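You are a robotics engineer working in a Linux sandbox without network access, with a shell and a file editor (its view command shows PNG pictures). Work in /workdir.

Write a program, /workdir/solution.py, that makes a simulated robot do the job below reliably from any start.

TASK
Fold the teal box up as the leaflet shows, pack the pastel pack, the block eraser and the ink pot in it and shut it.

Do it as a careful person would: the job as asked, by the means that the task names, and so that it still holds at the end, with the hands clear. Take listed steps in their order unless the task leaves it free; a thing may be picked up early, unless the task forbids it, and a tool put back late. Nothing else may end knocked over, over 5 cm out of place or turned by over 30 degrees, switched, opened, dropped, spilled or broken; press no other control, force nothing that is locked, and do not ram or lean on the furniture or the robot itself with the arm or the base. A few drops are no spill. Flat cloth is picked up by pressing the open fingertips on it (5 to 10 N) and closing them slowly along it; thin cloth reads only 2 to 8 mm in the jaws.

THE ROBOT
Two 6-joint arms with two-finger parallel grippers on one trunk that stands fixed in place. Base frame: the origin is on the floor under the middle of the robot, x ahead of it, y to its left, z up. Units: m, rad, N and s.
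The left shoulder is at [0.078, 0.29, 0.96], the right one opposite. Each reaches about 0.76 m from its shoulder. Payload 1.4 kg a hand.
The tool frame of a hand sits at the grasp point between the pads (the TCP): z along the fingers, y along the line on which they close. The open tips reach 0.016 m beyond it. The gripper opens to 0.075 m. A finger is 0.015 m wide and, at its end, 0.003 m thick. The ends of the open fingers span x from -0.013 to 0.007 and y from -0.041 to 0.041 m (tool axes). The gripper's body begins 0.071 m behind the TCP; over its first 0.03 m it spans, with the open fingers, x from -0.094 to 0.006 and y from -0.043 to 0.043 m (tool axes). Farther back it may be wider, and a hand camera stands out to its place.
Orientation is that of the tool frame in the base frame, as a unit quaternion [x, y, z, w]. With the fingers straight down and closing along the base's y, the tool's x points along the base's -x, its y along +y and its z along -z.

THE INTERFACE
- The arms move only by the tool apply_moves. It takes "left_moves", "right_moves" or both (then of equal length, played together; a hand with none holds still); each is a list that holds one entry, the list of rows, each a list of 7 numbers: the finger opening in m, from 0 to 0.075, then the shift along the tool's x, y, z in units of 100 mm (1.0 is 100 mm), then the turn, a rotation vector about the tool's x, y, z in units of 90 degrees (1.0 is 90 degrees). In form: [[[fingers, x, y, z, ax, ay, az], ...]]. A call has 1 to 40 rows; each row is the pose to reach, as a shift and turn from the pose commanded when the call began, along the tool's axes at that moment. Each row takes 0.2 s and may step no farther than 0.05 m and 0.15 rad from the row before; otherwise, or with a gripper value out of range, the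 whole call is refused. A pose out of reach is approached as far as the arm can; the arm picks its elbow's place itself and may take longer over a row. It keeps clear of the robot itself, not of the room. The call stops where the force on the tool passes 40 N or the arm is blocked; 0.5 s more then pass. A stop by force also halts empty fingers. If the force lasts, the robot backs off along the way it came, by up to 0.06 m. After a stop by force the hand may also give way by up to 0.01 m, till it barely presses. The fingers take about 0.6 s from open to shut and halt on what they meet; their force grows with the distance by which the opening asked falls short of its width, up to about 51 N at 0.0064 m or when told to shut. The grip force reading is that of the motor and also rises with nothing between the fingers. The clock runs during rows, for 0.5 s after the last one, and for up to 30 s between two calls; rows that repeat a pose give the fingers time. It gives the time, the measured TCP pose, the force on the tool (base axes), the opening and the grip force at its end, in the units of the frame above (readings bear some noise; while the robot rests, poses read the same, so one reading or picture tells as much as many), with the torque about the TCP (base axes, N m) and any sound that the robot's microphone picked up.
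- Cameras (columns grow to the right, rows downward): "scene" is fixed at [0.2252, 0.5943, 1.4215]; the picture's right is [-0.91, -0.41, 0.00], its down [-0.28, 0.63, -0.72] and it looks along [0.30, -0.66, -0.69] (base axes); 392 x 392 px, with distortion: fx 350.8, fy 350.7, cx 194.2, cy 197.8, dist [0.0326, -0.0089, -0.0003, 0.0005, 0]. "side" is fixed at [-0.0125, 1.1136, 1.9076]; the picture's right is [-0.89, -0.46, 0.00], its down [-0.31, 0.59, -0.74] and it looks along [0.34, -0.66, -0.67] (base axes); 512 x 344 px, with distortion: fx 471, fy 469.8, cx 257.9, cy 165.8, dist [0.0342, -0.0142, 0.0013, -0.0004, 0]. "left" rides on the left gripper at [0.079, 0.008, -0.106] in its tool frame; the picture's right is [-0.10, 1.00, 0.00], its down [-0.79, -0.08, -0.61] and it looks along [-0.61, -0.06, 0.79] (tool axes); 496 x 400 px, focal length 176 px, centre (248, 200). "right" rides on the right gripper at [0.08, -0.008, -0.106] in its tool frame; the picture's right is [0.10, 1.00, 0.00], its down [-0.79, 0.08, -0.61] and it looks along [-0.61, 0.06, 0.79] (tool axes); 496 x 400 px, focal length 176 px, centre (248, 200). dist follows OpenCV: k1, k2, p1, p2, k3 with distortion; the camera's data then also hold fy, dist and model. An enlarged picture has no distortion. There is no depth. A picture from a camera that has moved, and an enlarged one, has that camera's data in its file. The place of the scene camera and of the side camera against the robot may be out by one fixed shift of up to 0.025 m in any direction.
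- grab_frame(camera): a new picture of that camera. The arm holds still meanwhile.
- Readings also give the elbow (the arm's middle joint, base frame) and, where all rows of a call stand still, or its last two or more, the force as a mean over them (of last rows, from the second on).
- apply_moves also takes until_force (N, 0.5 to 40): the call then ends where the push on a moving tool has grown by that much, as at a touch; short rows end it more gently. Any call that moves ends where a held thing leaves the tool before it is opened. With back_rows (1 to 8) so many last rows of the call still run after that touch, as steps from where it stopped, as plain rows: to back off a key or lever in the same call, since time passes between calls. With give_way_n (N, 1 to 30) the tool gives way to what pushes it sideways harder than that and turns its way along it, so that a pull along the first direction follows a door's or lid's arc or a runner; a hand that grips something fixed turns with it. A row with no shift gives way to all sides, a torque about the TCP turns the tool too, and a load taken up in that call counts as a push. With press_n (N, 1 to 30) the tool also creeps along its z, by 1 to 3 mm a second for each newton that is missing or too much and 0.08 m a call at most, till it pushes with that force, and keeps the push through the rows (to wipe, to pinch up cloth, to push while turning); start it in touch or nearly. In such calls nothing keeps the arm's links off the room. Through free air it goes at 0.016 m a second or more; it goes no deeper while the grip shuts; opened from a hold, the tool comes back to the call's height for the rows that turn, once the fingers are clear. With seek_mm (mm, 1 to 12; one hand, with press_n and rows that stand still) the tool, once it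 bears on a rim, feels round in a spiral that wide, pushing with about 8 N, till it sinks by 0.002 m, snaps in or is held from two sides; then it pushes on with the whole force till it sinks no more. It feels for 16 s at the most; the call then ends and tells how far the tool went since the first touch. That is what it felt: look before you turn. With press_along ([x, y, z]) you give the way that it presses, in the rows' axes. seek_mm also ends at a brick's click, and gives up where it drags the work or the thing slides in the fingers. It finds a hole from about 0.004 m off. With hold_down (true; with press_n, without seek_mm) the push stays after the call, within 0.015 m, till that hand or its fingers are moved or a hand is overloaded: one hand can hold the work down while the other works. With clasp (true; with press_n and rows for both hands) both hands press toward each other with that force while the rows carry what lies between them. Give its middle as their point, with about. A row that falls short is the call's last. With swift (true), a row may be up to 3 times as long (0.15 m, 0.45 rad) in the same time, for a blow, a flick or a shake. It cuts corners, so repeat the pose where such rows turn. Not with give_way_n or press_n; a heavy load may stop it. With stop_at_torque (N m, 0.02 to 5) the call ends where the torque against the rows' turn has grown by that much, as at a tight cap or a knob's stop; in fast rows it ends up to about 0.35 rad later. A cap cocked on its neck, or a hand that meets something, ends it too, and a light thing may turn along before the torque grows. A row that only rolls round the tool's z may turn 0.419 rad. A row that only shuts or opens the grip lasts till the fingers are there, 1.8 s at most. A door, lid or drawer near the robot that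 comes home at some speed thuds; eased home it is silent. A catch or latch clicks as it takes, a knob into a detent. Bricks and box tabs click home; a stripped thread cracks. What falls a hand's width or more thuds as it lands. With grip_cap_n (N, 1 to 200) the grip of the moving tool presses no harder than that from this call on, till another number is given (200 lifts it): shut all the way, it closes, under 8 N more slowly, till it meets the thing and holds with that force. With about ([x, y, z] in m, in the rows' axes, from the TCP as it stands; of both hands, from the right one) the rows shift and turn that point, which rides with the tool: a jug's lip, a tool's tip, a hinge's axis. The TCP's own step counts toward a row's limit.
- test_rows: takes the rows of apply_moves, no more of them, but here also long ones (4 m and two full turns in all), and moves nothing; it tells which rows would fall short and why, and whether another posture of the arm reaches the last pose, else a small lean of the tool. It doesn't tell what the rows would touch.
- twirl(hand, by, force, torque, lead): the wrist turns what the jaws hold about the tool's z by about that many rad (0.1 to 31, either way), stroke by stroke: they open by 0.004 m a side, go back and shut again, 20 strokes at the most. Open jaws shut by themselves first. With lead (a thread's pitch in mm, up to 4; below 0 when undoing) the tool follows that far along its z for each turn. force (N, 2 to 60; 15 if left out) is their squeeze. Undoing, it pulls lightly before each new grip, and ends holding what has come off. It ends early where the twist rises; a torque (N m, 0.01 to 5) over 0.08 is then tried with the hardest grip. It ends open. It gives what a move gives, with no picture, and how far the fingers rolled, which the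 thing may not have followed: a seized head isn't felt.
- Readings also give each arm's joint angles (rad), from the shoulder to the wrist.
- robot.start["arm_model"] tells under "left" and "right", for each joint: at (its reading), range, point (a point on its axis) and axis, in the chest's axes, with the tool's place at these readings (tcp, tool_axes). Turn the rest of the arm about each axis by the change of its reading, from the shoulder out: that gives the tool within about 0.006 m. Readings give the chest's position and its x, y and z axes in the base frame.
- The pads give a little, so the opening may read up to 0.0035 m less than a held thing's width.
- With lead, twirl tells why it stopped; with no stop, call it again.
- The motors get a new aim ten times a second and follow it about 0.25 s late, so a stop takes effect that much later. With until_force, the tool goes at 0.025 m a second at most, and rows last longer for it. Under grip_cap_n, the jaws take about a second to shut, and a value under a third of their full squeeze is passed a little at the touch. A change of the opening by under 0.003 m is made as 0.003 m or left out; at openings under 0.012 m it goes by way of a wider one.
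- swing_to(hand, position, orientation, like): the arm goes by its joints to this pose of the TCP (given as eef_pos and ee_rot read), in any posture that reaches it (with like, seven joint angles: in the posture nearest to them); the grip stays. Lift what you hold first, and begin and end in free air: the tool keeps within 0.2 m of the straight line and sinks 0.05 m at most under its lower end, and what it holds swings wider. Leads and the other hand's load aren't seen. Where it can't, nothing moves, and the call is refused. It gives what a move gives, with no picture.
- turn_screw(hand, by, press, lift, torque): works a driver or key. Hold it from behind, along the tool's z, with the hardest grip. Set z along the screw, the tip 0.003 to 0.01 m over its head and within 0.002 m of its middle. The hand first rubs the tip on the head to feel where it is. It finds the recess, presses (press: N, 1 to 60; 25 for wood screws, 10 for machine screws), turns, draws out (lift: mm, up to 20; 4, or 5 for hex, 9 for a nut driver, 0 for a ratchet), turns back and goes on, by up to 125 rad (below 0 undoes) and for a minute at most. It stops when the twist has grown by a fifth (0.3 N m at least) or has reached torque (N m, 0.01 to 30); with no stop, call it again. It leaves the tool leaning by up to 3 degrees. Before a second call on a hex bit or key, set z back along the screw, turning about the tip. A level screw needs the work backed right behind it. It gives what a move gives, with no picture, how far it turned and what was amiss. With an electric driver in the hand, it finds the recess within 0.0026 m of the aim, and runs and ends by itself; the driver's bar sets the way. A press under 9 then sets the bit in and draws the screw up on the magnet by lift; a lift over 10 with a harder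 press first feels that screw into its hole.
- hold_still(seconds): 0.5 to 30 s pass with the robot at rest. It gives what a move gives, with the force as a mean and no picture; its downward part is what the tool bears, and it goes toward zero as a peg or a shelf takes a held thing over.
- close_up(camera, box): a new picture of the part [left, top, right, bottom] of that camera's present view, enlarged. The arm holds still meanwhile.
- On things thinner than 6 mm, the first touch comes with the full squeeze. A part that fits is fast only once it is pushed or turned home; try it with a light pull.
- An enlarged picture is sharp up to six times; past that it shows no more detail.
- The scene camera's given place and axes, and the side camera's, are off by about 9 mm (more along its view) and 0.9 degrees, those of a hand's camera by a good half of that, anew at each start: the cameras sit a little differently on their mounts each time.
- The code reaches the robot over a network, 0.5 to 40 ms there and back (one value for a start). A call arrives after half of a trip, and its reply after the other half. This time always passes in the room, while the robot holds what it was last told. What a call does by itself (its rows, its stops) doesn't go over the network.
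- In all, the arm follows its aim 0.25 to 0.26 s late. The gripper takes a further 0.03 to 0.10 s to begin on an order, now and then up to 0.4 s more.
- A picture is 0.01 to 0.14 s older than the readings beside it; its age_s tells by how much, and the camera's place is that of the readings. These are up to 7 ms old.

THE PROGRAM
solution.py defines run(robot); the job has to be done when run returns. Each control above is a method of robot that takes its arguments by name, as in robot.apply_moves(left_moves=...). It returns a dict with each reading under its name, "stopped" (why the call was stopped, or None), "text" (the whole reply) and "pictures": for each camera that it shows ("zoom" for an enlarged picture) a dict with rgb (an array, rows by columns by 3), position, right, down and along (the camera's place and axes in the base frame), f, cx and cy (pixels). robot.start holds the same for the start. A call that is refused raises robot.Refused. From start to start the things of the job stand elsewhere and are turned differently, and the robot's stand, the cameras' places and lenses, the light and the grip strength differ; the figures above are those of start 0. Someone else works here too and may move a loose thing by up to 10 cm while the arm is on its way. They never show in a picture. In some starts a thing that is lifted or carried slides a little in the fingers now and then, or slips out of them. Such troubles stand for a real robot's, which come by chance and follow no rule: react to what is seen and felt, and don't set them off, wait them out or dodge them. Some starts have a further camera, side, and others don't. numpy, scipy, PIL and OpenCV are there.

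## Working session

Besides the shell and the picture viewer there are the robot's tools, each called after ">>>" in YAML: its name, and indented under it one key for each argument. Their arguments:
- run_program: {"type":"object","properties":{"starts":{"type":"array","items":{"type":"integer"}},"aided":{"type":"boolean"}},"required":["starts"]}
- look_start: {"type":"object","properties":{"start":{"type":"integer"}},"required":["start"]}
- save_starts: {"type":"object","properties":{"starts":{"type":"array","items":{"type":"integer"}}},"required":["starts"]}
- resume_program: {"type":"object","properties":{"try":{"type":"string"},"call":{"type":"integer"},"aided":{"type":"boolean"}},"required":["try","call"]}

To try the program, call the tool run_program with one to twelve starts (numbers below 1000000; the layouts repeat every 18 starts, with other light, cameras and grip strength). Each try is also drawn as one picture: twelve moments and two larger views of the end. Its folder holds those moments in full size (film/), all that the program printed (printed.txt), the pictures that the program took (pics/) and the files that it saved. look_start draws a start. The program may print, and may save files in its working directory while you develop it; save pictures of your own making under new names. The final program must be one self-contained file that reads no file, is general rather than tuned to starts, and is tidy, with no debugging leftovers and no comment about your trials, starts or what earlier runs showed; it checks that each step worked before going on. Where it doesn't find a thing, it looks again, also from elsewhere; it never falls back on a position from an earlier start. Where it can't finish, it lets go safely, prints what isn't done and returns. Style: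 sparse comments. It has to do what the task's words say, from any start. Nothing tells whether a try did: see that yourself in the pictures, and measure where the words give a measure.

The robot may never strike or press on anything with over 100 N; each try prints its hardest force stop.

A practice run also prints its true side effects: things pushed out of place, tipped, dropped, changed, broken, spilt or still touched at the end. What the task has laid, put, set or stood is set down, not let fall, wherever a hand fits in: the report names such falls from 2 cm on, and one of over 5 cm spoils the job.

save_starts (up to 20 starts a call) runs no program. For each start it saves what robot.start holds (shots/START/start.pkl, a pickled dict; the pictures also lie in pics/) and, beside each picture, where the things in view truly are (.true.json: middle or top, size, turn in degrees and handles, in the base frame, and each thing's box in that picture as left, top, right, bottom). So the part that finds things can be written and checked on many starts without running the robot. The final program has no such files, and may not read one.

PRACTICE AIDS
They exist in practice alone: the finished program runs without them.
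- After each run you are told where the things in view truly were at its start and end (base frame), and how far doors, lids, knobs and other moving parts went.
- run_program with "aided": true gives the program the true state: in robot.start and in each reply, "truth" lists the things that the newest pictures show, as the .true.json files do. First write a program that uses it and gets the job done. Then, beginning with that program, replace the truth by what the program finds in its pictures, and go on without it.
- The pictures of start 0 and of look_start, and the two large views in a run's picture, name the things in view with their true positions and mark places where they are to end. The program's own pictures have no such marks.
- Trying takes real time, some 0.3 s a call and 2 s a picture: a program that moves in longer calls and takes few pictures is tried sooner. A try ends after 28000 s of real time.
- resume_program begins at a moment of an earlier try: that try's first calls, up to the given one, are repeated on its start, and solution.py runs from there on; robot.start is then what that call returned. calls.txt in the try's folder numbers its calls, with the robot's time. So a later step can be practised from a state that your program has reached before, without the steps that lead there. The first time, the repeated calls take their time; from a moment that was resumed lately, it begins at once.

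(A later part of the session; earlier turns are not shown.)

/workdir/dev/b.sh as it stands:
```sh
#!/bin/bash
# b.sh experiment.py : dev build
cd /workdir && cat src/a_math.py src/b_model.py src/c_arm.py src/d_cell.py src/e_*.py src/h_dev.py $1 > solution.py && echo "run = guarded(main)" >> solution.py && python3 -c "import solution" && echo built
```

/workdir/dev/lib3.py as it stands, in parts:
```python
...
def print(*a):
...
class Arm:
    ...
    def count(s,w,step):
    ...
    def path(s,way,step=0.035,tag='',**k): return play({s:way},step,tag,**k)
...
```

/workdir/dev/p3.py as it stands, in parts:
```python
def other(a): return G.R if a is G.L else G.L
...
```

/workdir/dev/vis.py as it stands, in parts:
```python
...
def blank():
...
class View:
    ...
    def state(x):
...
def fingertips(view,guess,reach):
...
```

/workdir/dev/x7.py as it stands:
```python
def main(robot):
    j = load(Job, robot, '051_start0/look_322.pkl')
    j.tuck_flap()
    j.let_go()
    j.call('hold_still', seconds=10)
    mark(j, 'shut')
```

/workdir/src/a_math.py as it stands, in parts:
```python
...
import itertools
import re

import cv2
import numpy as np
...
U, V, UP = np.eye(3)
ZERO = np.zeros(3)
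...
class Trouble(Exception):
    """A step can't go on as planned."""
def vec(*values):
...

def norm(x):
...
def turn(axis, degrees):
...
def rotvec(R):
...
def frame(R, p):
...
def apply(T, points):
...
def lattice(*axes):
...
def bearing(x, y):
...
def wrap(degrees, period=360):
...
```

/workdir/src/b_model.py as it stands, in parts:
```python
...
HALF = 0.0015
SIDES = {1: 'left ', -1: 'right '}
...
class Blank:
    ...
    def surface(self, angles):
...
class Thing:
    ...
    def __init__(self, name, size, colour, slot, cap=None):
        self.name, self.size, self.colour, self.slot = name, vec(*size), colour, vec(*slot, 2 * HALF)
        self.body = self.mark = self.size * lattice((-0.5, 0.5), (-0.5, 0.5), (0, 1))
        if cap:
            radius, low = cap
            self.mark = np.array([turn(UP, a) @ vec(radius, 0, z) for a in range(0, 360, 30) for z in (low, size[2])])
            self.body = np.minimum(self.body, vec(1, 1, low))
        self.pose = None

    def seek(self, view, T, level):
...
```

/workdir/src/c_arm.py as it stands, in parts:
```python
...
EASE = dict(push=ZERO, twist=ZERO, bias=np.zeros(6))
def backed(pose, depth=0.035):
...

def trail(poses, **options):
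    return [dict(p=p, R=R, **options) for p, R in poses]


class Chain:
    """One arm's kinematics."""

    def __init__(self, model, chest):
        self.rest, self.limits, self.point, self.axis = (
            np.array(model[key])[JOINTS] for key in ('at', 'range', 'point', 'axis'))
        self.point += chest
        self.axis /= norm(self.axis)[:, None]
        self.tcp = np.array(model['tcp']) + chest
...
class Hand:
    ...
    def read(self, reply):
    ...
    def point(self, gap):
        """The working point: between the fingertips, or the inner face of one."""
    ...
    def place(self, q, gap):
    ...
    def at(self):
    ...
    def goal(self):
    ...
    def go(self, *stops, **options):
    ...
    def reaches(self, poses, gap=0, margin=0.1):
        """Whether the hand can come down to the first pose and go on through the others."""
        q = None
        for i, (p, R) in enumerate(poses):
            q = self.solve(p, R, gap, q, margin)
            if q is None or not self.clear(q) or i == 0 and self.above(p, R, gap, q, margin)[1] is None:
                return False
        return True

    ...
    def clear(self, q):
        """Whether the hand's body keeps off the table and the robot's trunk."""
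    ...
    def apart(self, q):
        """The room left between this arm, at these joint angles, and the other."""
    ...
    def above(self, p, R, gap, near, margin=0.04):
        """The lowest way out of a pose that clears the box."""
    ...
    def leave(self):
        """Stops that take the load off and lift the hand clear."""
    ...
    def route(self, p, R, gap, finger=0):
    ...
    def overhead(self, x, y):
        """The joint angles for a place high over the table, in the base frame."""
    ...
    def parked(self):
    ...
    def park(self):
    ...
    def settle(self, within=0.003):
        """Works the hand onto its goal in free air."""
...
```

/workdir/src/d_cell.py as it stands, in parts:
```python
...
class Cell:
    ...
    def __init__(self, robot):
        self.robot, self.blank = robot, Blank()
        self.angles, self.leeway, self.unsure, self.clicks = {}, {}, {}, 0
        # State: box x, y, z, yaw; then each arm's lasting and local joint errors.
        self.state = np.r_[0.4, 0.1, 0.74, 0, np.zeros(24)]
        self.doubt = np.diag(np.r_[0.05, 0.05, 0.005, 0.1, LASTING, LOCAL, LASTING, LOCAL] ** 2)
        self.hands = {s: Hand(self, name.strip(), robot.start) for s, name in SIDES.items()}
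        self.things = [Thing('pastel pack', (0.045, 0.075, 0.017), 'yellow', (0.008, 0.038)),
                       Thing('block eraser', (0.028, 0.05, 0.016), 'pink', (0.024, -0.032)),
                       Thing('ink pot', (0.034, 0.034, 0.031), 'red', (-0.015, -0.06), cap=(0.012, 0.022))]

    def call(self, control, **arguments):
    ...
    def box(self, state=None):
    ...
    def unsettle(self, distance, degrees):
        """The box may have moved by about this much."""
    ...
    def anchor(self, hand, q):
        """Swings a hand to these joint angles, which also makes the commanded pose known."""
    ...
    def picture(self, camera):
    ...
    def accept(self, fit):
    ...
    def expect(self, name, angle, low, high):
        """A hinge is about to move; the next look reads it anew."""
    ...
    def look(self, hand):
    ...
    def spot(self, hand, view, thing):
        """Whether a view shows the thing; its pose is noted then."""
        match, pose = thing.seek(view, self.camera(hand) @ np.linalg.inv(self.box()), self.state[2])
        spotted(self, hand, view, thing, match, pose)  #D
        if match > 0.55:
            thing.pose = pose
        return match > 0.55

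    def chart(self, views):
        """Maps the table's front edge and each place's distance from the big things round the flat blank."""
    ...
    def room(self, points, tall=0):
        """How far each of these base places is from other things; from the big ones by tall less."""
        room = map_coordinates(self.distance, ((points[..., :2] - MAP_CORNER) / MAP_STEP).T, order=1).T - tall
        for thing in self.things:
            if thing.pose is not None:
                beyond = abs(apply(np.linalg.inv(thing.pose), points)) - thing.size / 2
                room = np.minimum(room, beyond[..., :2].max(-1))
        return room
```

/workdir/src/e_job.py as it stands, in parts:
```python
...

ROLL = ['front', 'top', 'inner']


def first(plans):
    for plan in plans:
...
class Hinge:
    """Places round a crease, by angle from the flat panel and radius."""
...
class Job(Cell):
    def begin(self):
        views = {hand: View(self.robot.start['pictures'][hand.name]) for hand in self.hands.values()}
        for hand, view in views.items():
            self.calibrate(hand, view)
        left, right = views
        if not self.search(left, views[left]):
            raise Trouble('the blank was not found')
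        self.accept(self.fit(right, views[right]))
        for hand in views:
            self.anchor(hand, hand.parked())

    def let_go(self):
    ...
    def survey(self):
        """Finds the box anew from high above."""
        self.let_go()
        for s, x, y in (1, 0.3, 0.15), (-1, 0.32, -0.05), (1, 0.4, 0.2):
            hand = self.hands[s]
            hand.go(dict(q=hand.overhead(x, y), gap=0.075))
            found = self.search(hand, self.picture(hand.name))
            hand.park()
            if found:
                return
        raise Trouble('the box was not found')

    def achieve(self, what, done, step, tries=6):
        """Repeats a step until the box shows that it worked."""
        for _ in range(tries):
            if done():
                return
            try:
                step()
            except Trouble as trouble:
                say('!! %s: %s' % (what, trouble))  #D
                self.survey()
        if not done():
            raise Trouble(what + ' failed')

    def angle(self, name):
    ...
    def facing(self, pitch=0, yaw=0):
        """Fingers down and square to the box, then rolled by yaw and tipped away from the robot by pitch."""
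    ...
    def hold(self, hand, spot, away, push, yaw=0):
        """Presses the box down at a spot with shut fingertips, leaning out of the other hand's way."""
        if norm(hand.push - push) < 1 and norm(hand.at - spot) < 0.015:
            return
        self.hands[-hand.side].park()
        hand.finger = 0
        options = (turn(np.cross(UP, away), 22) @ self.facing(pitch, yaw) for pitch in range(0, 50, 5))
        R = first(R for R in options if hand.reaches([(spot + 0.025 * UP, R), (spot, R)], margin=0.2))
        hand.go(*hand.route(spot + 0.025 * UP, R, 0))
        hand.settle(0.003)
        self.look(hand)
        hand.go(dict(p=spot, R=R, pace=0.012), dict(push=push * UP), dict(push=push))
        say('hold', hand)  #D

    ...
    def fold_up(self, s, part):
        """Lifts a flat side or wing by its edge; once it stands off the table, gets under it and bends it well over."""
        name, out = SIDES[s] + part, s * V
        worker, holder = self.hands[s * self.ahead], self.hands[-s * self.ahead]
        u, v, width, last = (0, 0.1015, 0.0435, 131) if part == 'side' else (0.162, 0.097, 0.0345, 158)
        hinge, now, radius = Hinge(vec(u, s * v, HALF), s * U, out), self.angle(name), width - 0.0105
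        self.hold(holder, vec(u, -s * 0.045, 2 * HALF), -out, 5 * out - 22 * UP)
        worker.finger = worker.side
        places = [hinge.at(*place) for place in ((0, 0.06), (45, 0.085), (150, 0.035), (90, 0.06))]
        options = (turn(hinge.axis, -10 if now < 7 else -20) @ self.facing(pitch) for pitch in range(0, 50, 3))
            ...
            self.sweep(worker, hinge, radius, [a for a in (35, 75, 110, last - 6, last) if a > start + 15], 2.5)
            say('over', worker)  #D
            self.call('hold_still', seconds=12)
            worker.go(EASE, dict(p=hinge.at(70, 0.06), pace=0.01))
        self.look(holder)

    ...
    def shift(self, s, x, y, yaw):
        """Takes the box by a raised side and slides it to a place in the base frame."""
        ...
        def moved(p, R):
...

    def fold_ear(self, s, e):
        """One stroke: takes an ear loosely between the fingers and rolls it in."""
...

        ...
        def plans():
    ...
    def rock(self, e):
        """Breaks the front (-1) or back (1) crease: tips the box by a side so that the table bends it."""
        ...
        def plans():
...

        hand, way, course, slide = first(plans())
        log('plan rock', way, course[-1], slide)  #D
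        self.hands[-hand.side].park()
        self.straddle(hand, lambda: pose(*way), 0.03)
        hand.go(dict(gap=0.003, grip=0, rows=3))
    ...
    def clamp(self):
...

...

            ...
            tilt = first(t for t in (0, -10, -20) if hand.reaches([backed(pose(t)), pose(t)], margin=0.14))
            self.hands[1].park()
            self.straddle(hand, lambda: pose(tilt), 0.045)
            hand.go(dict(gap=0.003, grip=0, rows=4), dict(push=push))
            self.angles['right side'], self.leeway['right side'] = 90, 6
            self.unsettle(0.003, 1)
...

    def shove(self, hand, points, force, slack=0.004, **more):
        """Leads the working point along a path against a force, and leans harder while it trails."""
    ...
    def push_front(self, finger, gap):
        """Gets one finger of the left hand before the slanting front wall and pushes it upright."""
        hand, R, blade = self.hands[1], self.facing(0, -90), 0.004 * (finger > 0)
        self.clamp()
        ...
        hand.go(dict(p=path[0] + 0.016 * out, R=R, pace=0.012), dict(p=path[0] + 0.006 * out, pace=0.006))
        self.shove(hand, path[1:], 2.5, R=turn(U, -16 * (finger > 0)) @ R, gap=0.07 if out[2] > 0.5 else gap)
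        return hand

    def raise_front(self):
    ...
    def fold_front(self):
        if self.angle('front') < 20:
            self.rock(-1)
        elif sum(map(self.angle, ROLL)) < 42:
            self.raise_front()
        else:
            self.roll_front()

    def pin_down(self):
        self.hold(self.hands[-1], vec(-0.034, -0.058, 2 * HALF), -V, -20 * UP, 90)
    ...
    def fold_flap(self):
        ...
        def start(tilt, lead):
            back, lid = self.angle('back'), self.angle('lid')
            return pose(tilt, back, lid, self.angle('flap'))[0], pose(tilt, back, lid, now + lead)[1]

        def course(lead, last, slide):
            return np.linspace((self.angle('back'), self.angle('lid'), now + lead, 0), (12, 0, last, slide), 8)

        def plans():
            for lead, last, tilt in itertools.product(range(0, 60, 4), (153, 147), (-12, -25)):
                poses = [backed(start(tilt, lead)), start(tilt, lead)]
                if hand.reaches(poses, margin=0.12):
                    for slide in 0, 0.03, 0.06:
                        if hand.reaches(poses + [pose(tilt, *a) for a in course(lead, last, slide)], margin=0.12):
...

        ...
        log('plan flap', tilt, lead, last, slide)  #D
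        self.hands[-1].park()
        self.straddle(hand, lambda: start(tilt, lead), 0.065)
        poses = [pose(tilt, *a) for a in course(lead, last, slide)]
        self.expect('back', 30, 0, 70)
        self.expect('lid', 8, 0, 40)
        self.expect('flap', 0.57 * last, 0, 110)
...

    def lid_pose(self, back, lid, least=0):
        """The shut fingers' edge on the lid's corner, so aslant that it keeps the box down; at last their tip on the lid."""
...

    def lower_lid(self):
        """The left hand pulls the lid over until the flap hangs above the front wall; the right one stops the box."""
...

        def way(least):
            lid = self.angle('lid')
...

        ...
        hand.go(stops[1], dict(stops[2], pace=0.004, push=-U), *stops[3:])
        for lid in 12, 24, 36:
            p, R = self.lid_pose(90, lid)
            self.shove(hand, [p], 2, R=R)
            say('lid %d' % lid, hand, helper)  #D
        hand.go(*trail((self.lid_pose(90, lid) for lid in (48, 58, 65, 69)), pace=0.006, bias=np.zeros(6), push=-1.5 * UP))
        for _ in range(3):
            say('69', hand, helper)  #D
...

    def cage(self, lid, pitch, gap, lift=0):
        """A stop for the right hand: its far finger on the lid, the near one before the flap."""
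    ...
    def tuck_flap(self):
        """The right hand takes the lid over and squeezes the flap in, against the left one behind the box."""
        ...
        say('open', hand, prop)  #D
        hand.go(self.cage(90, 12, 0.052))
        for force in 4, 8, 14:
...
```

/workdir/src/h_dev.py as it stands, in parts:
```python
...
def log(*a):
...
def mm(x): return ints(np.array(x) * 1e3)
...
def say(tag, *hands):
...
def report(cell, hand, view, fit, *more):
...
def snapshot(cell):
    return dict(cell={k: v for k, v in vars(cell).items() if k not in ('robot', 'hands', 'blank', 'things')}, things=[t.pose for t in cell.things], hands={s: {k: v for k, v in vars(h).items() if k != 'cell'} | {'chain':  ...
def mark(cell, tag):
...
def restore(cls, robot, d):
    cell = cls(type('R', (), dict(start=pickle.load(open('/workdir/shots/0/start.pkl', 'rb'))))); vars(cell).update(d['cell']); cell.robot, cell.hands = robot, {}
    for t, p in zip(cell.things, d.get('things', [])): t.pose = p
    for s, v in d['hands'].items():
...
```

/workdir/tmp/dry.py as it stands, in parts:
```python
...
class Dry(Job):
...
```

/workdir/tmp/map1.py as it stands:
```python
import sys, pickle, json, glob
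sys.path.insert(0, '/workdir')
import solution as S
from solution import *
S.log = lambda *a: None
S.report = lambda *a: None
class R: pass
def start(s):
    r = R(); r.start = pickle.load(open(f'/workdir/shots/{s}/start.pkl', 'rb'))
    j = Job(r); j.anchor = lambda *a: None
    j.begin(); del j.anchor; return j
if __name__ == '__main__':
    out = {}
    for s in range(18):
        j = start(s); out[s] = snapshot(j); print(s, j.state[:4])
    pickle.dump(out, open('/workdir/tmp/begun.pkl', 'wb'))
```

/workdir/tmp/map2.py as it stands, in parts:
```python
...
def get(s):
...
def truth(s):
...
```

```bash
cd /workdir && cp -r src tmp/src_bak_053 && python3 - <<'E'
s = open('src/d_cell.py').read()
s = s.replace("match > 0.55", "match > 0.48")
s = s.replace("self.angles, self.leeway, self.unsure, self.clicks = {}, {}, {}, 0", "self.angles, self.leeway, self.unsure, self.deepest, self.clicks = {}, {}, {}, {}, 0")
open('src/d_cell.py', 'w').write(s)

s = open('src/c_arm.py').read()
s = s.replace('''class Chain:''', '''def spare(points, pose, gap):
    """How far a hand, with its fingertips at this pose, keeps from some points."""
    x, y, z = ((points - pose[0]) @ pose[1]).T
    fingers = z, x - 0.007, (1.3 * z - x - 0.005) / 1.64, -x - 0.097, abs(y) - gap / 2 - 0.003 + 0.28 * z.clip(-0.09)
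    body, camera = (z + 0.087, abs(x + 0.044) - 0.053, abs(y) - 0.07), (z + 0.1, abs(x - 0.05) - 0.05, abs(y) - 0.025)
    return min(np.max(part, 0).min() for part in (fingers, body, camera))


class Chain:''')
s = s.replace('''def trail(''', '''def raised(pose, height):
    return pose[0] + height * UP, pose[1]


def trail(''')
s = s.replace("if q is None or not self.clear(q) or i == 0 and self.above(p, R, gap, q, margin)[1] is None:",
 "if q is None or not self.clear(q) or self.apart(q) < 0.008 or i == 0 and self.above(p, R, gap, q, margin)[1] is None:")
open('src/c_arm.py', 'w').write(s)

s = open('src/e_job.py').read()
def swap(a, b, n=1):
    global s
    assert s.count(a) >= 1, a
    s = s.replace(a, b) if n == 0 else s.replace(a, b, n)
swap('''        for hand in views:
            self.anchor(hand, hand.parked())
''', '''        self.chart(views)
        for hand, thing in itertools.product(views, self.things):
            self.spot(hand, views[hand], thing)
        for hand in views:
            self.anchor(hand, hand.parked())
''')
swap('''        u, v, width, last = (0, 0.1015, 0.0435, 131) if part == 'side' else (0.162, 0.097, 0.0345, 158)
        hinge, now, radius = Hinge(vec(u, s * v, HALF), s * U, out), self.angle(name), width - 0.0105
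''', '''        (u, v, width, last), now = PANELS[part], self.angle(name)
        hinge, radius = Hinge(vec(u, s * v, HALF), s * U, out), width - 0.0105
        if name in self.deepest and now > 60:
            last = min(self.deepest[name] + 6 + max(0, 0.6 * last - now), last + 18)
''')
swap('''            say('over', worker)  #D
            self.call('hold_still', seconds=12)
''', '''            say('over', worker)  #D
            self.deepest[name] = last
            self.call('hold_still', seconds=12)
''')
swap("ROLL = ['front', 'top', 'inner']\n", "ROLL = ['front', 'top', 'inner']\n# The middle of the crease, the panel's width, and how far to bend it so that it stays about upright.\nPANELS = dict(side=(0, 0.1015, 0.0435, 131), wing=(0.162, 0.097, 0.0345, 150))\n")
swap('''        hand.finger = 0
        way = first((flip, tilt) for tilt in (0, -12, -24, -36) for flip in SIDES if hand.reaches(
            [backed(pose(flip, tilt)), pose(flip, tilt), moved(*pose(flip, tilt))], margin=0.15))
        self.hands[-hand.side].park()
''', '''        self.hands[-hand.side].park()
        hand.finger = 0
        way = first((flip, tilt) for tilt in (0, -12, -24, -36) for flip in SIDES if hand.reaches(
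            [backed(pose(flip, tilt)), pose(flip, tilt), moved(*pose(flip, tilt))], margin=0.15))
''')
swap('''    def fold_ear(self''', '''    def finger_room(self, s, part):
        u, v, width, _ = PANELS[part]
        return lattice(u + self.ahead * vec(-0.01, 0.015, 0.04), [s * (v + width + 0.022)], [0])

    def berth(self, x, y, front, wanted=None):
        """Slides the box near a place where it and the wanted points have room, borne by the table from front on."""
        cloud = self.blank.cloud(self.angles)[::5]
        cloud, half_turn = cloud[cloud[:, 2] < 0.06], 90 * (1 - self.ahead)

        def cost(place):
            T = frame(turn(UP, half_turn + place[2]), vec(*place[:2], 0))
            lack = max(0, 0.012 - self.room(apply(T, cloud)).min()) + max(0, self.edge - place[0] - front)
            lack += 0 if wanted is None else max(0, 0.012 - self.room(apply(T, wanted), 0.025).min())
            return abs(place - vec(x, y, 0)) @ vec(1, 0.35, 0.0025) + 3 * lack

        def excess():
            return cost(vec(*self.state[:2], wrap(np.degrees(self.state[3]) - half_turn))) - cost(best)

        best = min(lattice(x + np.arange(-2, 10) / 100, np.arange(2, 20) / 100, (0, -6, 6)), key=cost)
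        for _ in range(2):
            if excess() > 0.02:
                log('berth', mm(best[:2]), best[2], 'cost %.3f excess %.3f' % (cost(best), excess()))  #D
                s = self.ahead if self.angle(SIDES[self.ahead] + 'side') > 60 else -self.ahead
                self.shift(s, *best[:2], half_turn + best[2])

    def fold_ear(self''')
swap('''        hand, way, course, slide = first(plans())
        log('plan rock', way, course[-1], slide)  #D
        self.hands[-hand.side].park()
''', '''        self.let_go()
        hand, way, course, slide = first(plans())
        log('plan rock', way, course[-1], slide)  #D
''')
swap('''            hand.finger = 0
            tilt = first(t for t in (0, -10, -20) if hand.reaches([backed(pose(t)), pose(t)], margin=0.14))
            self.hands[1].park()
''', '''            self.hands[1].park()
            hand.finger = 0
            tilt = first(t for t in (0, -10, -20) if hand.reaches([backed(pose(t)), pose(t)], margin=0.14))
''')
swap("hand, R, blade = self.hands[1], self.facing(0, -90), 0.004 * (finger > 0)", "hand, R, blade = self.hands[1], turn(U, -16) @ self.facing(0, -90), 0.004 * (finger > 0)")
swap("self.shove(hand, path[1:], 2.5, R=turn(U, -16 * (finger > 0)) @ R, gap=", "self.shove(hand, path[1:], 2.5, gap=")
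swap('''        if self.angle('front') < 20:
            self.rock(-1)
        elif sum(map(self.angle, ROLL)) < 42:
            self.raise_front()
''', '''        if self.angle('front') < 20:
            self.berth(0.36, 0.11, -0.115)
            self.rock(-1)
            return
        self.berth(0.36, 0.11, -0.075)
        if sum(map(self.angle, ROLL)) < 42:
            self.raise_front()
''')
swap('''        hand.finger = 0
        tilt, lead, last, slide = first(plans())
        log('plan flap', tilt, lead, last, slide)  #D
        self.hands[-1].park()
''', '''        self.hands[-1].park()
        hand.finger = 0
        tilt, lead, last, slide = first(plans())
        log('plan flap', tilt, lead, last, slide)  #D
''')
a = s.index("    def lid_pose(")
s = s[:a] + '''    def glance(self, hand, thing):
        """Looks for a thing, and at the box too where it shows."""
        view = self.picture(hand.name)
        fit = self.fit(hand, view)
        report(self, hand, view, fit)  #D
        if fit['hits'] > 60 and fit['share'] > 0.7:
            self.accept(fit)
        return self.spot(hand, view, thing)

    def find(self, thing):
        for s, x, y in (-1, 0.33, -0.12), (-1, 0.42, -0.18), (-1, 0.3, 0.07), (1, 0.3, 0.15), (1, 0.42, 0.22):
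            hand = self.hands[s]
            self.hands[-s].park()
            hand.go(*hand.leave(), dict(q=hand.overhead(x, y), gap=0.075, grip=None))
            if self.glance(hand, thing):
                return
        raise Trouble(f'the {thing.name} was not found')

    def lies(self, thing):
        """Its pose in the box's frame."""
        return np.linalg.inv(self.box()) @ thing.pose

    def packed(self, thing):
        return thing.pose is not None and (abs(apply(self.lies(thing), thing.body) - 0.007 * U) < (0.057, 0.096, 1)).all()

    def hindrances(self, thing):
        tops = lattice((-0.5, 0, 0.5), (-0.5, 0, 0.5), [1])
        points = np.vstack([self.blank.cloud(self.angles), self.blank.surface(self.angles)] + [
            apply(self.lies(other), other.size * tops) for other in self.things if other is not thing and other.pose is not None])
        return points[points[:, 2] > 0.008]

    def carries(self, hand, thing):
        """Ways to lift a thing into its place in the box: the hand's poses and the width gripped."""
        T, points = self.lies(thing), self.hindrances(thing)
        here, there = T[:3, 3] + 0.002 * UP, thing.slot + 0.002 * UP
        corner = vec(there[0], here[1], here[2])
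        grips = [(wrap(bearing(*T[:2, 0]) + 90 * k - 45) + 45, thing.size[1 - k % 2]) for k in range(4)]
        grips = sorted((g for g in grips if g[1] < 0.06), key=lambda g: abs(g[0] - 45) + 3000 * g[1])
        for need, pitch, (start, width) in itertools.product((0.005, 0), range(0, 36, 4), grips):
            pick = here, self.facing(pitch, 0)
            pick = here, turn(UP, start) @ pick[1]
            if spare(points, pick, width + 0.018) < need or not hand.reaches([raised(pick, 0.06), pick], margin=0.14):
                continue
            for end in sorted(range(-30, 140, 15), key=lambda a: abs(a - 75)):
                stations = (here, start), ((here + corner) / 2, (start + end) / 2), (corner, end), (there, end)
                over = [(p + 0.058 * UP, turn(UP, a) @ self.facing(pitch)) for p, a in stations]
                poses = [pick, *over, (there, over[-1][1])]
                if min(spare(points, pose, width + 0.01) for pose in poses[1:]) > need and hand.reaches(poses, margin=0.14):
                    yield poses, width

    def fetches(self, hand, thing):
        """Ways to slide a thing to a handier place: gripped if it is tall, else under the shut fingertips."""
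        here, points, back = self.lies(thing)[:3, 3], self.hindrances(thing), np.linalg.inv(self.box())
        shoulder, tall = apply(back, hand.chain.point[0]), thing.size[2] > 0.025
        places = lattice(np.arange(self.edge + 0.06, 0.55, 0.01), np.arange(-0.3, 0.05, 0.01), [self.state[2]])
        room, places = self.room(places), apply(back, places)
        room = np.minimum(room, norm(places[:, None, :2] - points[::4, :2]).min(1) - 0.02).clip(max=0.055)
        there = places[np.argmax(room - 0.3 * abs(norm((places - shoulder)[:, :2]) - 0.42) - 0.03 * norm(places - here))]
        heading, height = bearing(*(here - shoulder)[:2]), 0.016 if tall else thing.size[2]
        for pitch, swing, roll in itertools.product(range(0, 64, 3), (0, -15, 15), [0] if tall else (-90, 90)):
            R = turn(UP, heading + swing) @ self.facing(pitch, roll)
            poses = [(p + height * UP, R) for p in (here, (here + there) / 2, there)]
            if min(spare(points, pose, 0.06 * tall) for pose in poses) > 0.005 and hand.reaches(poses, margin=0.08):
                yield poses, thing.size[0] * tall

    def hover(self, hand, thing):
        """Goes above a thing until a look from there bears the plan out."""
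        poses = None
        for _ in range(4):
            if thing.pose is None:
                self.find(thing)
            self.hands[-hand.side].park()
            before, (poses, width) = poses, first(itertools.chain(self.carries(hand, thing), self.fetches(hand, thing)))
            log('plan', thing.name, len(poses), mm([width]), *('%.0f/%.0f' % (bearing(*R[:2, 1]) - 90, np.degrees(np.arccos(-R[2, 2]))) for _, R in (poses[0], poses[-1])))  #D
            if before and norm(poses[0][0] - before[0][0]) < 0.025 and norm(rotvec(poses[0][1].T @ before[0][1])) < 0.5:
                return poses, width
            p, R = poses[0]
            hand.go(*hand.route(p + (hand.above(p, R, 0, None)[0] - p) * 0.4, R, 0.075))
            hand.settle()
            if not self.glance(hand, thing):
                thing.pose = poses = None
        raise Trouble(f'the {thing.name} was not reached')

    def pack(self, thing):
        """Takes a thing into the box, or at least nearer."""
        hand = self.hands[-1]
        hand.finger = 0
        (pick, *way, put), width = self.hover(hand, thing)
        fetching = len(way) == 1
        gap = 0 if width == 0 else 0.07 if fetching else min(width + 0.022, 0.075)
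        hand.go(*trail([raised(pick, thing.size[2] + 0.008 - pick[0][2])], gap=gap, pace=0.012))
        hand.settle(0.002)
        hand.go(*trail([pick], pace=0.008), dict(push=-(4 if width == 0 else 1.5 * (not fetching)) * UP, rows=2))
        thing.pose = None
        if width:
            hand.go(dict(gap=width, grip=0, rows=9), grip_cap_n=8)
        say('took', hand)  #D
        if width == 0 or -0.006 < hand.opening - width < 0.016:
            if fetching:
                hand.go(*trail([*way, put], pace=0.01))
            else:
                hand.go(dict(push=ZERO), *trail(way[:1], pace=0.015), *trail(way[1:], pace=0.025))
                say('over', hand)  #D
                if hand.opening > width - 0.006:
                    self.look(hand)
                    hand.go(*trail(way[-1:]))
                    hand.settle(0.002)
                    hand.go(*trail([put], pace=0.008), dict(push=-2 * UP, rows=2))
        say('put', hand)  #D
        p, R = hand.goal
        hand.go(dict(gap=gap if fetching else width + 0.012, grip=None, rows=4), grip_cap_n=200)
        hand.go(dict(EASE, p=p + 0.06 * UP, pace=0.012), *([] if fetching else [dict(p=p + 0.09 * UP)]), dict(gap=0.075, rows=4))
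        self.glance(hand, thing)

''' + s[a:]
a = s.index("        def way(least):"); b = s.index("        hand.finger = 0\n        hand.park()")
s = s[:a] + '''        back, lid = self.angle('back'), self.angle('lid')

        def pose(total, least=0):
            return self.lid_pose(min(90, total - lid), max(lid, total - 90), least)

        def way(least):
            poses = [pose(total, least) for total in np.linspace(back + lid, max(90, back + lid), 8)]
            behind = poses[0][0] + 0.012 * turn(V, -back - lid) @ -UP, poses[0][1]
            return [backed(behind, 0.05), behind] + poses

''' + s[b:]
swap('''        for lid in 12, 24, 36:
            p, R = self.lid_pose(90, lid)
            self.shove(hand, [p], 2, R=R)
            say('lid %d' % lid, hand, helper)  #D
        hand.go(*trail((self.lid_pose(90, lid) for lid in (48, 58, 65, 69)), pace=0.006, bias=np.zeros(6), push=-1.5 * UP))
''', '''        for p, R in (pose(total) for total in (102, 114, 126) if total > back + lid + 4):
            self.shove(hand, [p], 2, R=R)
            say('lid', hand, helper)  #D
        rest = [pose(total) for total in (138, 148, 155, 159) if total > back + lid]
        hand.go(*trail(rest, pace=0.006, bias=np.zeros(6), push=-1.5 * UP))
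''')
a = s.index("        hand.go(self.cage(90, 12, 0.052))")
s = s[:a] + '''        hand.go(self.cage(90, 12, 0.052), dict(push=-5 * UP, rows=3))
        say('press', hand, prop)  #D
        if hand.at[2] < 0.055:
            hand.go(dict(push=-12 * UP, rows=3))
        prop.go(dict(p=behind + 0.012 * U), dict(p=behind + vec(0.02, 0, 0.07)))
        prop.park()
        self.call('hold_still', seconds=15)
        say('held', hand)  #D
        p = hand.goal[0]
        hand.go(dict(EASE, rows=3), dict(p=p + 0.02 * UP, pace=0.004), dict(p=p + vec(-0.02, 0, 0.12), pace=0.012))

    def shut(self):
        self.berth(0.365, 0.11, -0.045)
        self.lower_lid()
        self.tuck_flap()
        self.hands[-1].park()
        self.expect('back', 87, 30, 92)
        self.expect('lid', 90, 30, 95)
        self.unsettle(0.015, 6)
        hand = self.hands[1]
        hand.go(dict(q=hand.overhead(0.3, self.state[1] + 0.1), gap=0.075))
        self.look(hand)

    def fold_side(self, s):
        if self.angle(SIDES[-s] + 'side') > 60:
            self.berth(0.36 if self.ahead > 0 else 0.43, 0.11, -0.03, self.finger_room(s, 'side'))
        self.fold_up(s, 'side')

    def fold_wing(self, s):
        self.berth(0.3, 0.09, -0.005, self.finger_room(s, 'wing'))
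        self.fold_up(s, 'wing')

    def steps(self):
        """What is to be done, how to tell that it is, and a step toward it."""
        def past(name, least):
            return lambda: self.angle(name) > least

        def berthed(step, *place):
            return lambda: (self.berth(*place), step())

        def cramped(s):
            return max(0, 0.005 - self.room(apply(self.box(), self.finger_room(s, 'side')), 0.025).min()), -s * self.ahead

        for s in sorted(SIDES, key=cramped):
            yield f'fold up the {SIDES[s]}side', past(SIDES[s] + 'side', 72), partial(self.fold_side, s)
        yield 'turn the lid away', lambda: self.ahead > 0, self.turn_round
        for s, (e, ear) in itertools.product((-1, 1), ((1, 'back ear'), (-1, 'front ear'))):
            yield (f'fold in the {SIDES[s]}{ear}', past(SIDES[s] + ear, 76),
                   berthed(partial(self.fold_ear, s, e), 0.365, 0.11, -0.03))
        yield 'roll in the front wall', lambda: min(map(self.angle, ROLL)) > 83, self.fold_front
        for s in SIDES:
            yield f'fold in the {SIDES[s]}wing', past(SIDES[s] + 'wing', 85), partial(self.fold_wing, s)
        yield 'raise the back wall', past('back', 28), berthed(self.raise_back, 0.305, 0.1, -0.045)
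        yield 'fold in the flap', past('flap', 60), self.fold_flap
        for thing in sorted(self.things, key=lambda thing: 1 if thing.pose is None else thing.pose[0, 3]):
            yield f'pack the {thing.name}', partial(self.packed, thing), berthed(partial(self.pack, thing), 0.365, 0.11, -0.045)
        yield 'shut the lid', lambda: min(self.angle('back'), self.angle('lid')) > 80, self.shut

    def turn_round(self):
        raise Trouble('todo')
'''
swap("raise Trouble(what + ' failed')", "raise Trouble('could not ' + what)")
swap("tries=6", "tries=8")
swap('''            pick = here, self.facing(pitch, 0)
            pick = here, turn(UP, start) @ pick[1]
''', '''            pick = here, turn(UP, start) @ self.facing(pitch)
''')
open('src/e_job.py', 'w').write(s)
s = open('src/a_math.py').read()
s = s.replace("import re\n", "import re\nfrom functools import partial\n")
open('src/a_math.py', 'w').write(s)
E
dev/b.sh dev/x7.py; sed -n '/def lower_lid/,/def cage/p' src/e_job.py
```

```text
built
    def lower_lid(self):
        """The left hand pulls the lid over until the flap hangs above the front wall; the right one stops the box."""
        hand, helper = self.hands[1], self.hands[-1]
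        R, stop = turn(V, -27) @ turn(U, 38) @ self.facing(0, 90), vec(-0.071, -0.028, 0.033)

        back, lid = self.angle('back'), self.angle('lid')

        def pose(total, least=0):
            return self.lid_pose(min(90, total - lid), max(lid, total - 90), least)

        def way(least):
            poses = [pose(total, least) for total in np.linspace(back + lid, max(90, back + lid), 8)]
            behind = poses[0][0] + 0.012 * turn(V, -back - lid) @ -UP, poses[0][1]
            return [backed(behind, 0.05), behind] + poses

        hand.finger = 0
        hand.park()
        helper.go(*helper.route(stop + vec(-0.008, 0, 0.03), R, 0))
        least = first(p for p in range(0, 30, 3) if hand.reaches(way(p), 0, 0.1))
        hand.go(*hand.route(*way(least)[0], 0))
        hand.settle()
        self.look(helper)
        helper.go(dict(p=stop - 0.006 * U, R=R, pace=0.01), dict(p=stop))
        helper.settle(0.002)
        stops = trail(way(least), pace=0.008)
        self.expect('back', 90, 25, 92)
        self.expect('lid', 69, 0, 92)
        hand.go(stops[1], dict(stops[2], pace=0.004, push=-U), *stops[3:])
        for p, R in (pose(total) for total in (102, 114, 126) if total > back + lid + 4):
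            self.shove(hand, [p], 2, R=R)
            say('lid', hand, helper)  #D
        rest = [pose(total) for total in (138, 148, 155, 159) if total > back + lid]
        hand.go(*trail(rest, pace=0.006, bias=np.zeros(6), push=-1.5 * UP))
        for _ in range(3):
            say('69', hand, helper)  #D
            high = (hand.at - self.lid_pose(90, 69)[0]) @ turn(V, 21)[:, 2]
            if abs(high) < 0.002:
                break
            hand.go(dict(p=hand.goal[0] - high * UP))

    def cage(self, lid, pitch, gap, lift=0):
```

```bash
cd /workdir && python3 - <<'E'
s = open('src/e_job.py').read()
def swap(a, b):
    global s
    assert s.count(a) == 1, (s.count(a), a)
    s = s.replace(a, b)
swap("poses[0][0] + 0.012 * turn(V, -back - lid) @ -UP", "poses[0][0] - 0.012 * poses[0][1][:, 0]")
swap("vec(-0.071, -0.028, 0.033)\n\n", "vec(-0.071, -0.028, 0.033)\n")
a = s.index("    def lies("); b = s.index("    def hindrances(")
s = s[:a] + s[b:]
swap("partial(self.packed, thing)", "lambda: thing.packed")
open('src/e_job.py', 'w').write(s)
s = open('src/d_cell.py').read()
swap('''        if match > 0.48:
            thing.pose = pose
        return match > 0.48
''', '''        if match < 0.48:
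            return False
        held = np.linalg.inv(self.box()) @ pose
        thing.packed = (abs(apply(held, thing.body) - 0.007 * U) < (0.057, 0.096, 1)).all()
        thing.pose = held if thing.packed else pose
        return True

    def lies(self, thing):
        """Its pose in the box's frame."""
        return thing.pose if thing.packed else np.linalg.inv(self.box()) @ thing.pose
''')
swap("its pose is noted then.", "its pose is noted then, in the box's frame once it lies within.")
swap("            if thing.pose is not None:\n", "            if thing.pose is not None and not thing.packed:\n")
open('src/d_cell.py', 'w').write(s)
s = open('src/b_model.py').read()
swap("        self.pose = None\n", "        self.pose, self.packed = None, False\n")
open('src/b_model.py', 'w').write(s)
s = open('src/h_dev.py').read()
swap("things=[t.pose for t in cell.things]", "things=[(t.pose, t.packed) for t in cell.things]")
swap("t.pose = p", "t.pose, t.packed = p")
open('src/h_dev.py', 'w').write(s)
E
dev/b.sh dev/x7.py; cd tmp; python3 map1.py > /dev/null; cat > dry3.py <<'E'
from dry import *
S.spotted = lambda *a: None
class Full(Dry):
    def glance(self, hand, thing):
        if thing.pose is None:
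            if getattr(thing, 'seen', False):
                p, R = hand.goal; T = frame(turn(UP, bearing(*R[:2, 1])), p * [1, 1, 0]); thing.packed = abs(p[1]) < 0.09 and abs(p[0]) < 0.06
                thing.pose = T if thing.packed else self.box() @ T
            else:
                t = self.th[thing.name]; thing.pose = frame(turn(UP, t['yaw']), vec(*t['centre'][:2], self.state[2]))
        thing.seen = True
        return True
    def call(self, control, **a):
        self.clicks += 1
        return Dry.call(self, control, **a)
    def look(self, hand):
        for k in self.unsure:
            if k == 'front' and self.angles['inner' if 'inner' in self.angles else k] == 89.3: self.angles[k] = 89.3
            if k == 'back' and self.angles[k] == 45: self.angles[k] = 38
            if 'ear' in k: self.angles[k] = max(self.angles[k], self.was.get(k, 0) + 25); self.was[k] = self.angles[k]
        self.unsure = {}
    def survey(self): raise Stop()
class Stop(Exception): pass
S.say = lambda *a: a[0].startswith('!!') and print('   ', a[0])
for s in eval(sys.argv[1]):
    j = get(s); j.__class__ = Full; j.th = truth(s); j.was = {}
    for h in j.hands.values(): j.anchor(h, h.parked())
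    print('== %d edge %.3f' % (s, j.edge)); t0 = time.time()
    for what, done, step in j.steps():
        out = []; j.low = j.keep = 1
        S.log = lambda *a: out.append(' '.join(map(str, a[1:] if a[0] != 'berth' else a)).replace('right ', '').replace('left ', '').replace('front ear', '').replace('back ear', ''))
        try: j.achieve(what, done, step)
        except (Stop, Trouble) as e: print('  FAIL', what, e, out); break
        if out and (len(sys.argv) > 2 or 'berth' in str(out) or 'pack' in what) or j.low < 0.008 or j.keep < 0.003: print('  ', what[-14:], '%d/%d' % (min(99, j.low * 1e3), min(99, j.keep * 1e3)), '; '.join(dict.fromkeys(out)))
E
(python3 dry3.py "range(9,18)" > d2.txt 2>&1 &); time python3 dry3.py "range(9)"; sleep 10; cat d2.txt
```

```text
built
Traceback (most recent call last):
  File "/workdir/tmp/dry3.py", line 28, in <module>
    print('== %d edge %.3f' % (s, j.edge)); t0 = time.time()
                                  ^^^^^^
AttributeError: 'Full' object has no attribute 'edge'Traceback (most recent call last):
  File "/workdir/tmp/map1.py", line 15, in <module>
    j = start(s); out[s] = snapshot(j); print(s, j.state[:4])
  File "/workdir/tmp/map1.py", line 11, in start
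    j.begin(); del j.anchor; return j
    ~~~~~~~^^
  File "/workdir/solution.py", line 920, in begin
    self.spot(hand, views[hand], thing)
    ~~~~~~~~~^^^^^^^^^^^^^^^^^^^^^^^^^^
  File "/workdir/solution.py", line 841, in spot
    spotted(self, hand, view, thing, match, pose)  #D
    ~~~~~~~^^^^^^^^^^^^^^^^^^^^^^^^^^^^^^^^^^^^^^
  File "/workdir/solution.py", line 1684, in spotted
    if D.keep: pickle.dump(dict(state=snapshot(cell), hand=hand.side, rgb=view.rgb, f=view.focal, c=view.centre, truth=truly(thing), name=thing.name), open('spot_%03d.pkl' % D.n, 'wb'))
               ~~~~~~~~~~~^^^^^^^^^^^^^^^^^^^^^^^^^^^^^^^^^^^^^^^^^^^^^^^^^^^^^^^^^^^^^^^^^^^^^^^^^^^^^^^^^^^^^^^^^^^^^^^^^^^^^^^^^^^^^^^^^^^^^^^^^^^^^^^^^^^^^^^^^^^^^^^^^^^^^^^^^^^^^^^
AttributeError: Can't get local object 'start.<locals>.<lambda>'
Traceback (most recent call last):
  File "/workdir/tmp/dry3.py", line 28, in <module>
    print('== %d edge %.3f' % (s, j.edge)); t0 = time.time()
                                  ^^^^^^
AttributeError: 'Full' object has no attribute 'edge'

real	0m1.190s
user	0m0.626s
sys	0m0.102s
```

```bash
cd /workdir/tmp; rm -f spot_*.pkl; sed -i 's/^S.report = .*/S.report = S.spotted = lambda *a: None/' map1.py; python3 map1.py > /dev/null; (python3 dry3.py "range(9,18)" > d2.txt 2>&1 &); time python3 dry3.py "range(9)"; sleep 15; cat d2.txt
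```

```text
== 0 edge 0.230
   the right side 73/66 berth 360,110 0.0 cost 0.000 excess 0.083; side pitch 0
    the left wing 67/27 berth 300,90 0.0 cost 0.000 excess 0.067; wing pitch 0
    !! pack the block eraser: the right hand does not reach
  FAIL pack the block eraser  ['berth 365,110 0.0 cost 0.000 excess 0.072', 'block eraser 6 50 37/0 -240/0', 'block eraser 6 50 37/0 -240/0']
== 1 edge 0.275
   the right side 73/74 berth 360,110 0.0 cost 0.000 excess 0.132; side pitch 0
   the front wall 23/14 berth 390,110 0.0 cost 0.030 excess 0.060; (-1, 8) 62.0 0.03; berth 360,110 0.0 cost 0.000 excess 0.030
    the left wing 67/36 berth 300,90 0.0 cost 0.000 excess 0.084; wing pitch 0
    the back wall 17/15 berth 325,100 0.0 cost 0.020 excess 0.049; (5, 56)
   e block eraser 99/58 berth 365,110 0.0 cost 0.000 excess 0.044; block eraser 6 28 21/0 -240/0
   he pastel pack 99/99 pastel pack 3 0 -90/0 -90/0; pastel pack 6 45 90/16 75/16
   ck the ink pot 99/99 ink pot 3 34 15/33 15/33; ink pot 6 34 15/0 60/0
== 2 edge 0.225
   the right side 73/68 berth 360,110 0.0 cost 0.000 excess 0.122; side pitch 0
    the left wing 67/38 berth 300,90 0.0 cost 0.000 excess 0.067; wing pitch 0
   he pastel pack 99/35 berth 365,110 0.0 cost 0.000 excess 0.072; pastel pack 3 0 -53/0 -53/0; pastel pack 6 45 -233/16 75/16
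   e block eraser 99/99 block eraser 6 50 35/28 60/28
   ck the ink pot 99/99 ink pot 6 34 12/16 75/16
== 3 edge 0.225
   the right side 73/55 berth 360,110 0.0 cost 0.000 excess 0.143; side pitch 0
    the left wing 67/31 berth 300,90 0.0 cost 0.000 excess 0.067; wing pitch 0
    !! pack the block eraser: the right hand does not reach
  FAIL pack the block eraser  ['berth 365,110 0.0 cost 0.000 excess 0.072', 'block eraser 6 28 3/0 -240/0', 'block eraser 6 28 3/0 -240/0']
== 4 edge 0.310
   the right side 73/79 berth 360,120 0.0 cost 0.003 excess 0.178; side pitch 0
   the front wall 29/26 berth 430,130 0.0 cost 0.077 excess 0.122; (-1, 8) 62.0 0; berth 390,110 0.0 cost 0.030 excess 0.047
    the left wing 67/56 berth 320,90 0.0 cost 0.020 excess 0.077; wing pitch 0
    the back wall 19/49 berth 355,100 0.0 cost 0.050 excess 0.074; (5, 56)
    !! pack the pastel pack: the right hand does not reach
  FAIL pack the pastel pack  ['pastel pack 6 45 -22/12 60/12', 'pastel pack 6 45 -22/12 60/12']
== 5 edge 0.290
   the right side 73/65 berth 360,130 0.0 cost 0.007 excess 0.147; side pitch 0
   the front wall 25/16 berth 410,110 0.0 cost 0.050 excess 0.092; (1, 8) 62.0 0.03; berth 370,110 0.0 cost 0.010 excess 0.040
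    the left wing 67/25 berth 300,90 0.0 cost 0.000 excess 0.077; wing pitch 0
    the back wall 18/13 berth 335,100 0.0 cost 0.030 excess 0.084; (5, 56)
    !! pack the pastel pack: the right hand does not reach
  FAIL pack the pastel pack  ['berth 365,110 0.0 cost 0.000 excess 0.034', 'pastel pack 6 45 39/16 75/16', 'pastel pack 6 45 39/16 75/16']
== 6 edge 0.180
   the right side 73/75 berth 360,100 0.0 cost 0.003 excess 0.157; side pitch 0
    the left wing 67/35 berth 300,50 0.0 cost 0.016 excess 0.150; wing pitch 0
    the back wall 16/18 berth 305,100 0.0 cost 0.000 excess 0.023; (5, 44)
   he pastel pack 99/38 berth 365,110 0.0 cost 0.000 excess 0.064; pastel pack 6 45 87/16 75/16
    !! pack the block eraser: the right hand does not reach
  FAIL pack the block eraser  ['block eraser 6 28 -1/4 90/4', 'block eraser 6 28 -1/4 90/4']
== 7 edge 0.185
   the right side 73/42 berth 360,110 0.0 cost 0.000 excess 0.070; side pitch 0
    the left wing 67/32 berth 300,90 0.0 cost 0.000 excess 0.067; wing pitch 0
   he pastel pack 99/16 berth 365,110 0.0 cost 0.000 excess 0.072; pastel pack 3 0 -50/0 -50/0; pastel pack 6 45 -50/16 75/16
   ck the ink pot 99/99 ink pot 6 34 56/0 75/0
   e block eraser 99/99 block eraser 6 28 55/8 75/8
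== 8 edge 0.185
    the left side 73/99 berth 430,110 0.0 cost 0.000 excess 0.116; side pitch 0
    !! turn the lid away: todo
  FAIL turn the lid away  []
== 9 edge 0.210
   the right side 73/32 berth 360,100 0.0 cost 0.003 excess 0.123; side pitch 0
    the left wing 67/45 berth 300,60 0.0 cost 0.012 excess 0.162; wing pitch 0
   he pastel pack 99/40 berth 365,110 0.0 cost 0.000 excess 0.083; pastel pack 6 45 -245/16 75/16
    !! pack the block eraser: the right hand does not reach
  FAIL pack the block eraser  ['block eraser 6 28 52/4 90/4', 'block eraser 6 28 52/4 90/4']
== 10 edge 0.280
   the right side 73/64 berth 360,130 0.0 cost 0.007 excess 0.130; side pitch 0
   the front wall 23/10 berth 400,110 0.0 cost 0.040 excess 0.072; (1, 8) 62.0 0.03; berth 360,110 0.0 cost 0.000 excess 0.040
    the left wing 67/25 berth 300,90 0.0 cost 0.000 excess 0.067; wing pitch 0
    the back wall 18/11 berth 325,100 0.0 cost 0.020 excess 0.064; (5, 44)
   he pastel pack 99/47 berth 365,110 0.0 cost 0.000 excess 0.044; pastel pack 6 45 -3/16 75/16
    !! pack the block eraser: the right hand does not reach
  FAIL pack the block eraser  ['block eraser 6 50 43/4 90/4', 'block eraser 6 50 43/4 90/4']
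== 11 edge 0.195
   the right side 73/20 berth 360,110 0.0 cost 0.000 excess 0.078; side pitch 0
    the left wing 67/44 berth 300,90 0.0 cost 0.000 excess 0.067; wing pitch 0
    !! pack the block eraser: no hand reaches
  FAIL pack the block eraser  ['berth 365,110 0.0 cost 0.000 excess 0.072']
== 12 edge 0.150
    !! turn the lid away: todo
  FAIL turn the lid away  []
== 13 edge 0.190
    the left side 71/57 berth 360,130 0.0 cost 0.007 excess 0.155; side pitch 0
    the left wing 67/22 berth 300,120 0.0 cost 0.010 excess 0.063; wing pitch 0
    !! raise the back wall: no hand reaches
  FAIL raise the back wall  []
== 14 edge 0.225
   the right side 73/85 berth 360,190 0.0 cost 0.043 excess 0.138; side pitch 0
    the left wing 68/39 berth 300,160 0.0 cost 0.025 excess 0.071; wing pitch 0
    !! pack the pastel pack: the right hand does not reach
  FAIL pack the pastel pack  ['berth 365,160 0.0 cost 0.017 excess 0.065', 'pastel pack 6 45 -257/24 75/24', 'pastel pack 6 45 -257/24 75/24']
== 15 edge 0.180
   the right side 73/73 berth 360,110 0.0 cost 0.003 excess 0.065; side pitch 0
    the left wing 67/34 berth 300,90 0.0 cost 0.000 excess 0.067; wing pitch 0
   the right wing 67/30 berth 300,110 0.0 cost 0.007 excess 0.026; wing pitch 6; wing pitch 0
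   he pastel pack 99/60 berth 365,110 0.0 cost 0.000 excess 0.035; pastel pack 3 0 -47/0 -47/0; pastel pack 6 45 -47/16 75/16
    !! pack the block eraser: the right hand does not reach
  FAIL pack the block eraser  ['block eraser 6 28 31/4 90/4', 'block eraser 6 28 31/4 90/4']
== 16 edge 0.175
    !! fold up the left side: no hand reaches
  FAIL fold up the left side  []
== 17 edge 0.170
   the right side 73/76 berth 360,110 0.0 cost 0.000 excess 0.064; side pitch 0
    the left wing 67/40 berth 300,90 0.0 cost 0.000 excess 0.067; wing pitch 0
   he pastel pack 99/32 berth 365,110 0.0 cost 0.000 excess 0.072; pastel pack 3 0 -52/0 -52/0; pastel pack 6 45 -232/16 75/16
   ck the ink pot 99/99 ink pot 6 34 48/0 75/0
   e block eraser 99/99 block eraser 6 28 1/8 75/8
real	1m56.581s
user	1m27.317s
sys	0m0.244s
```

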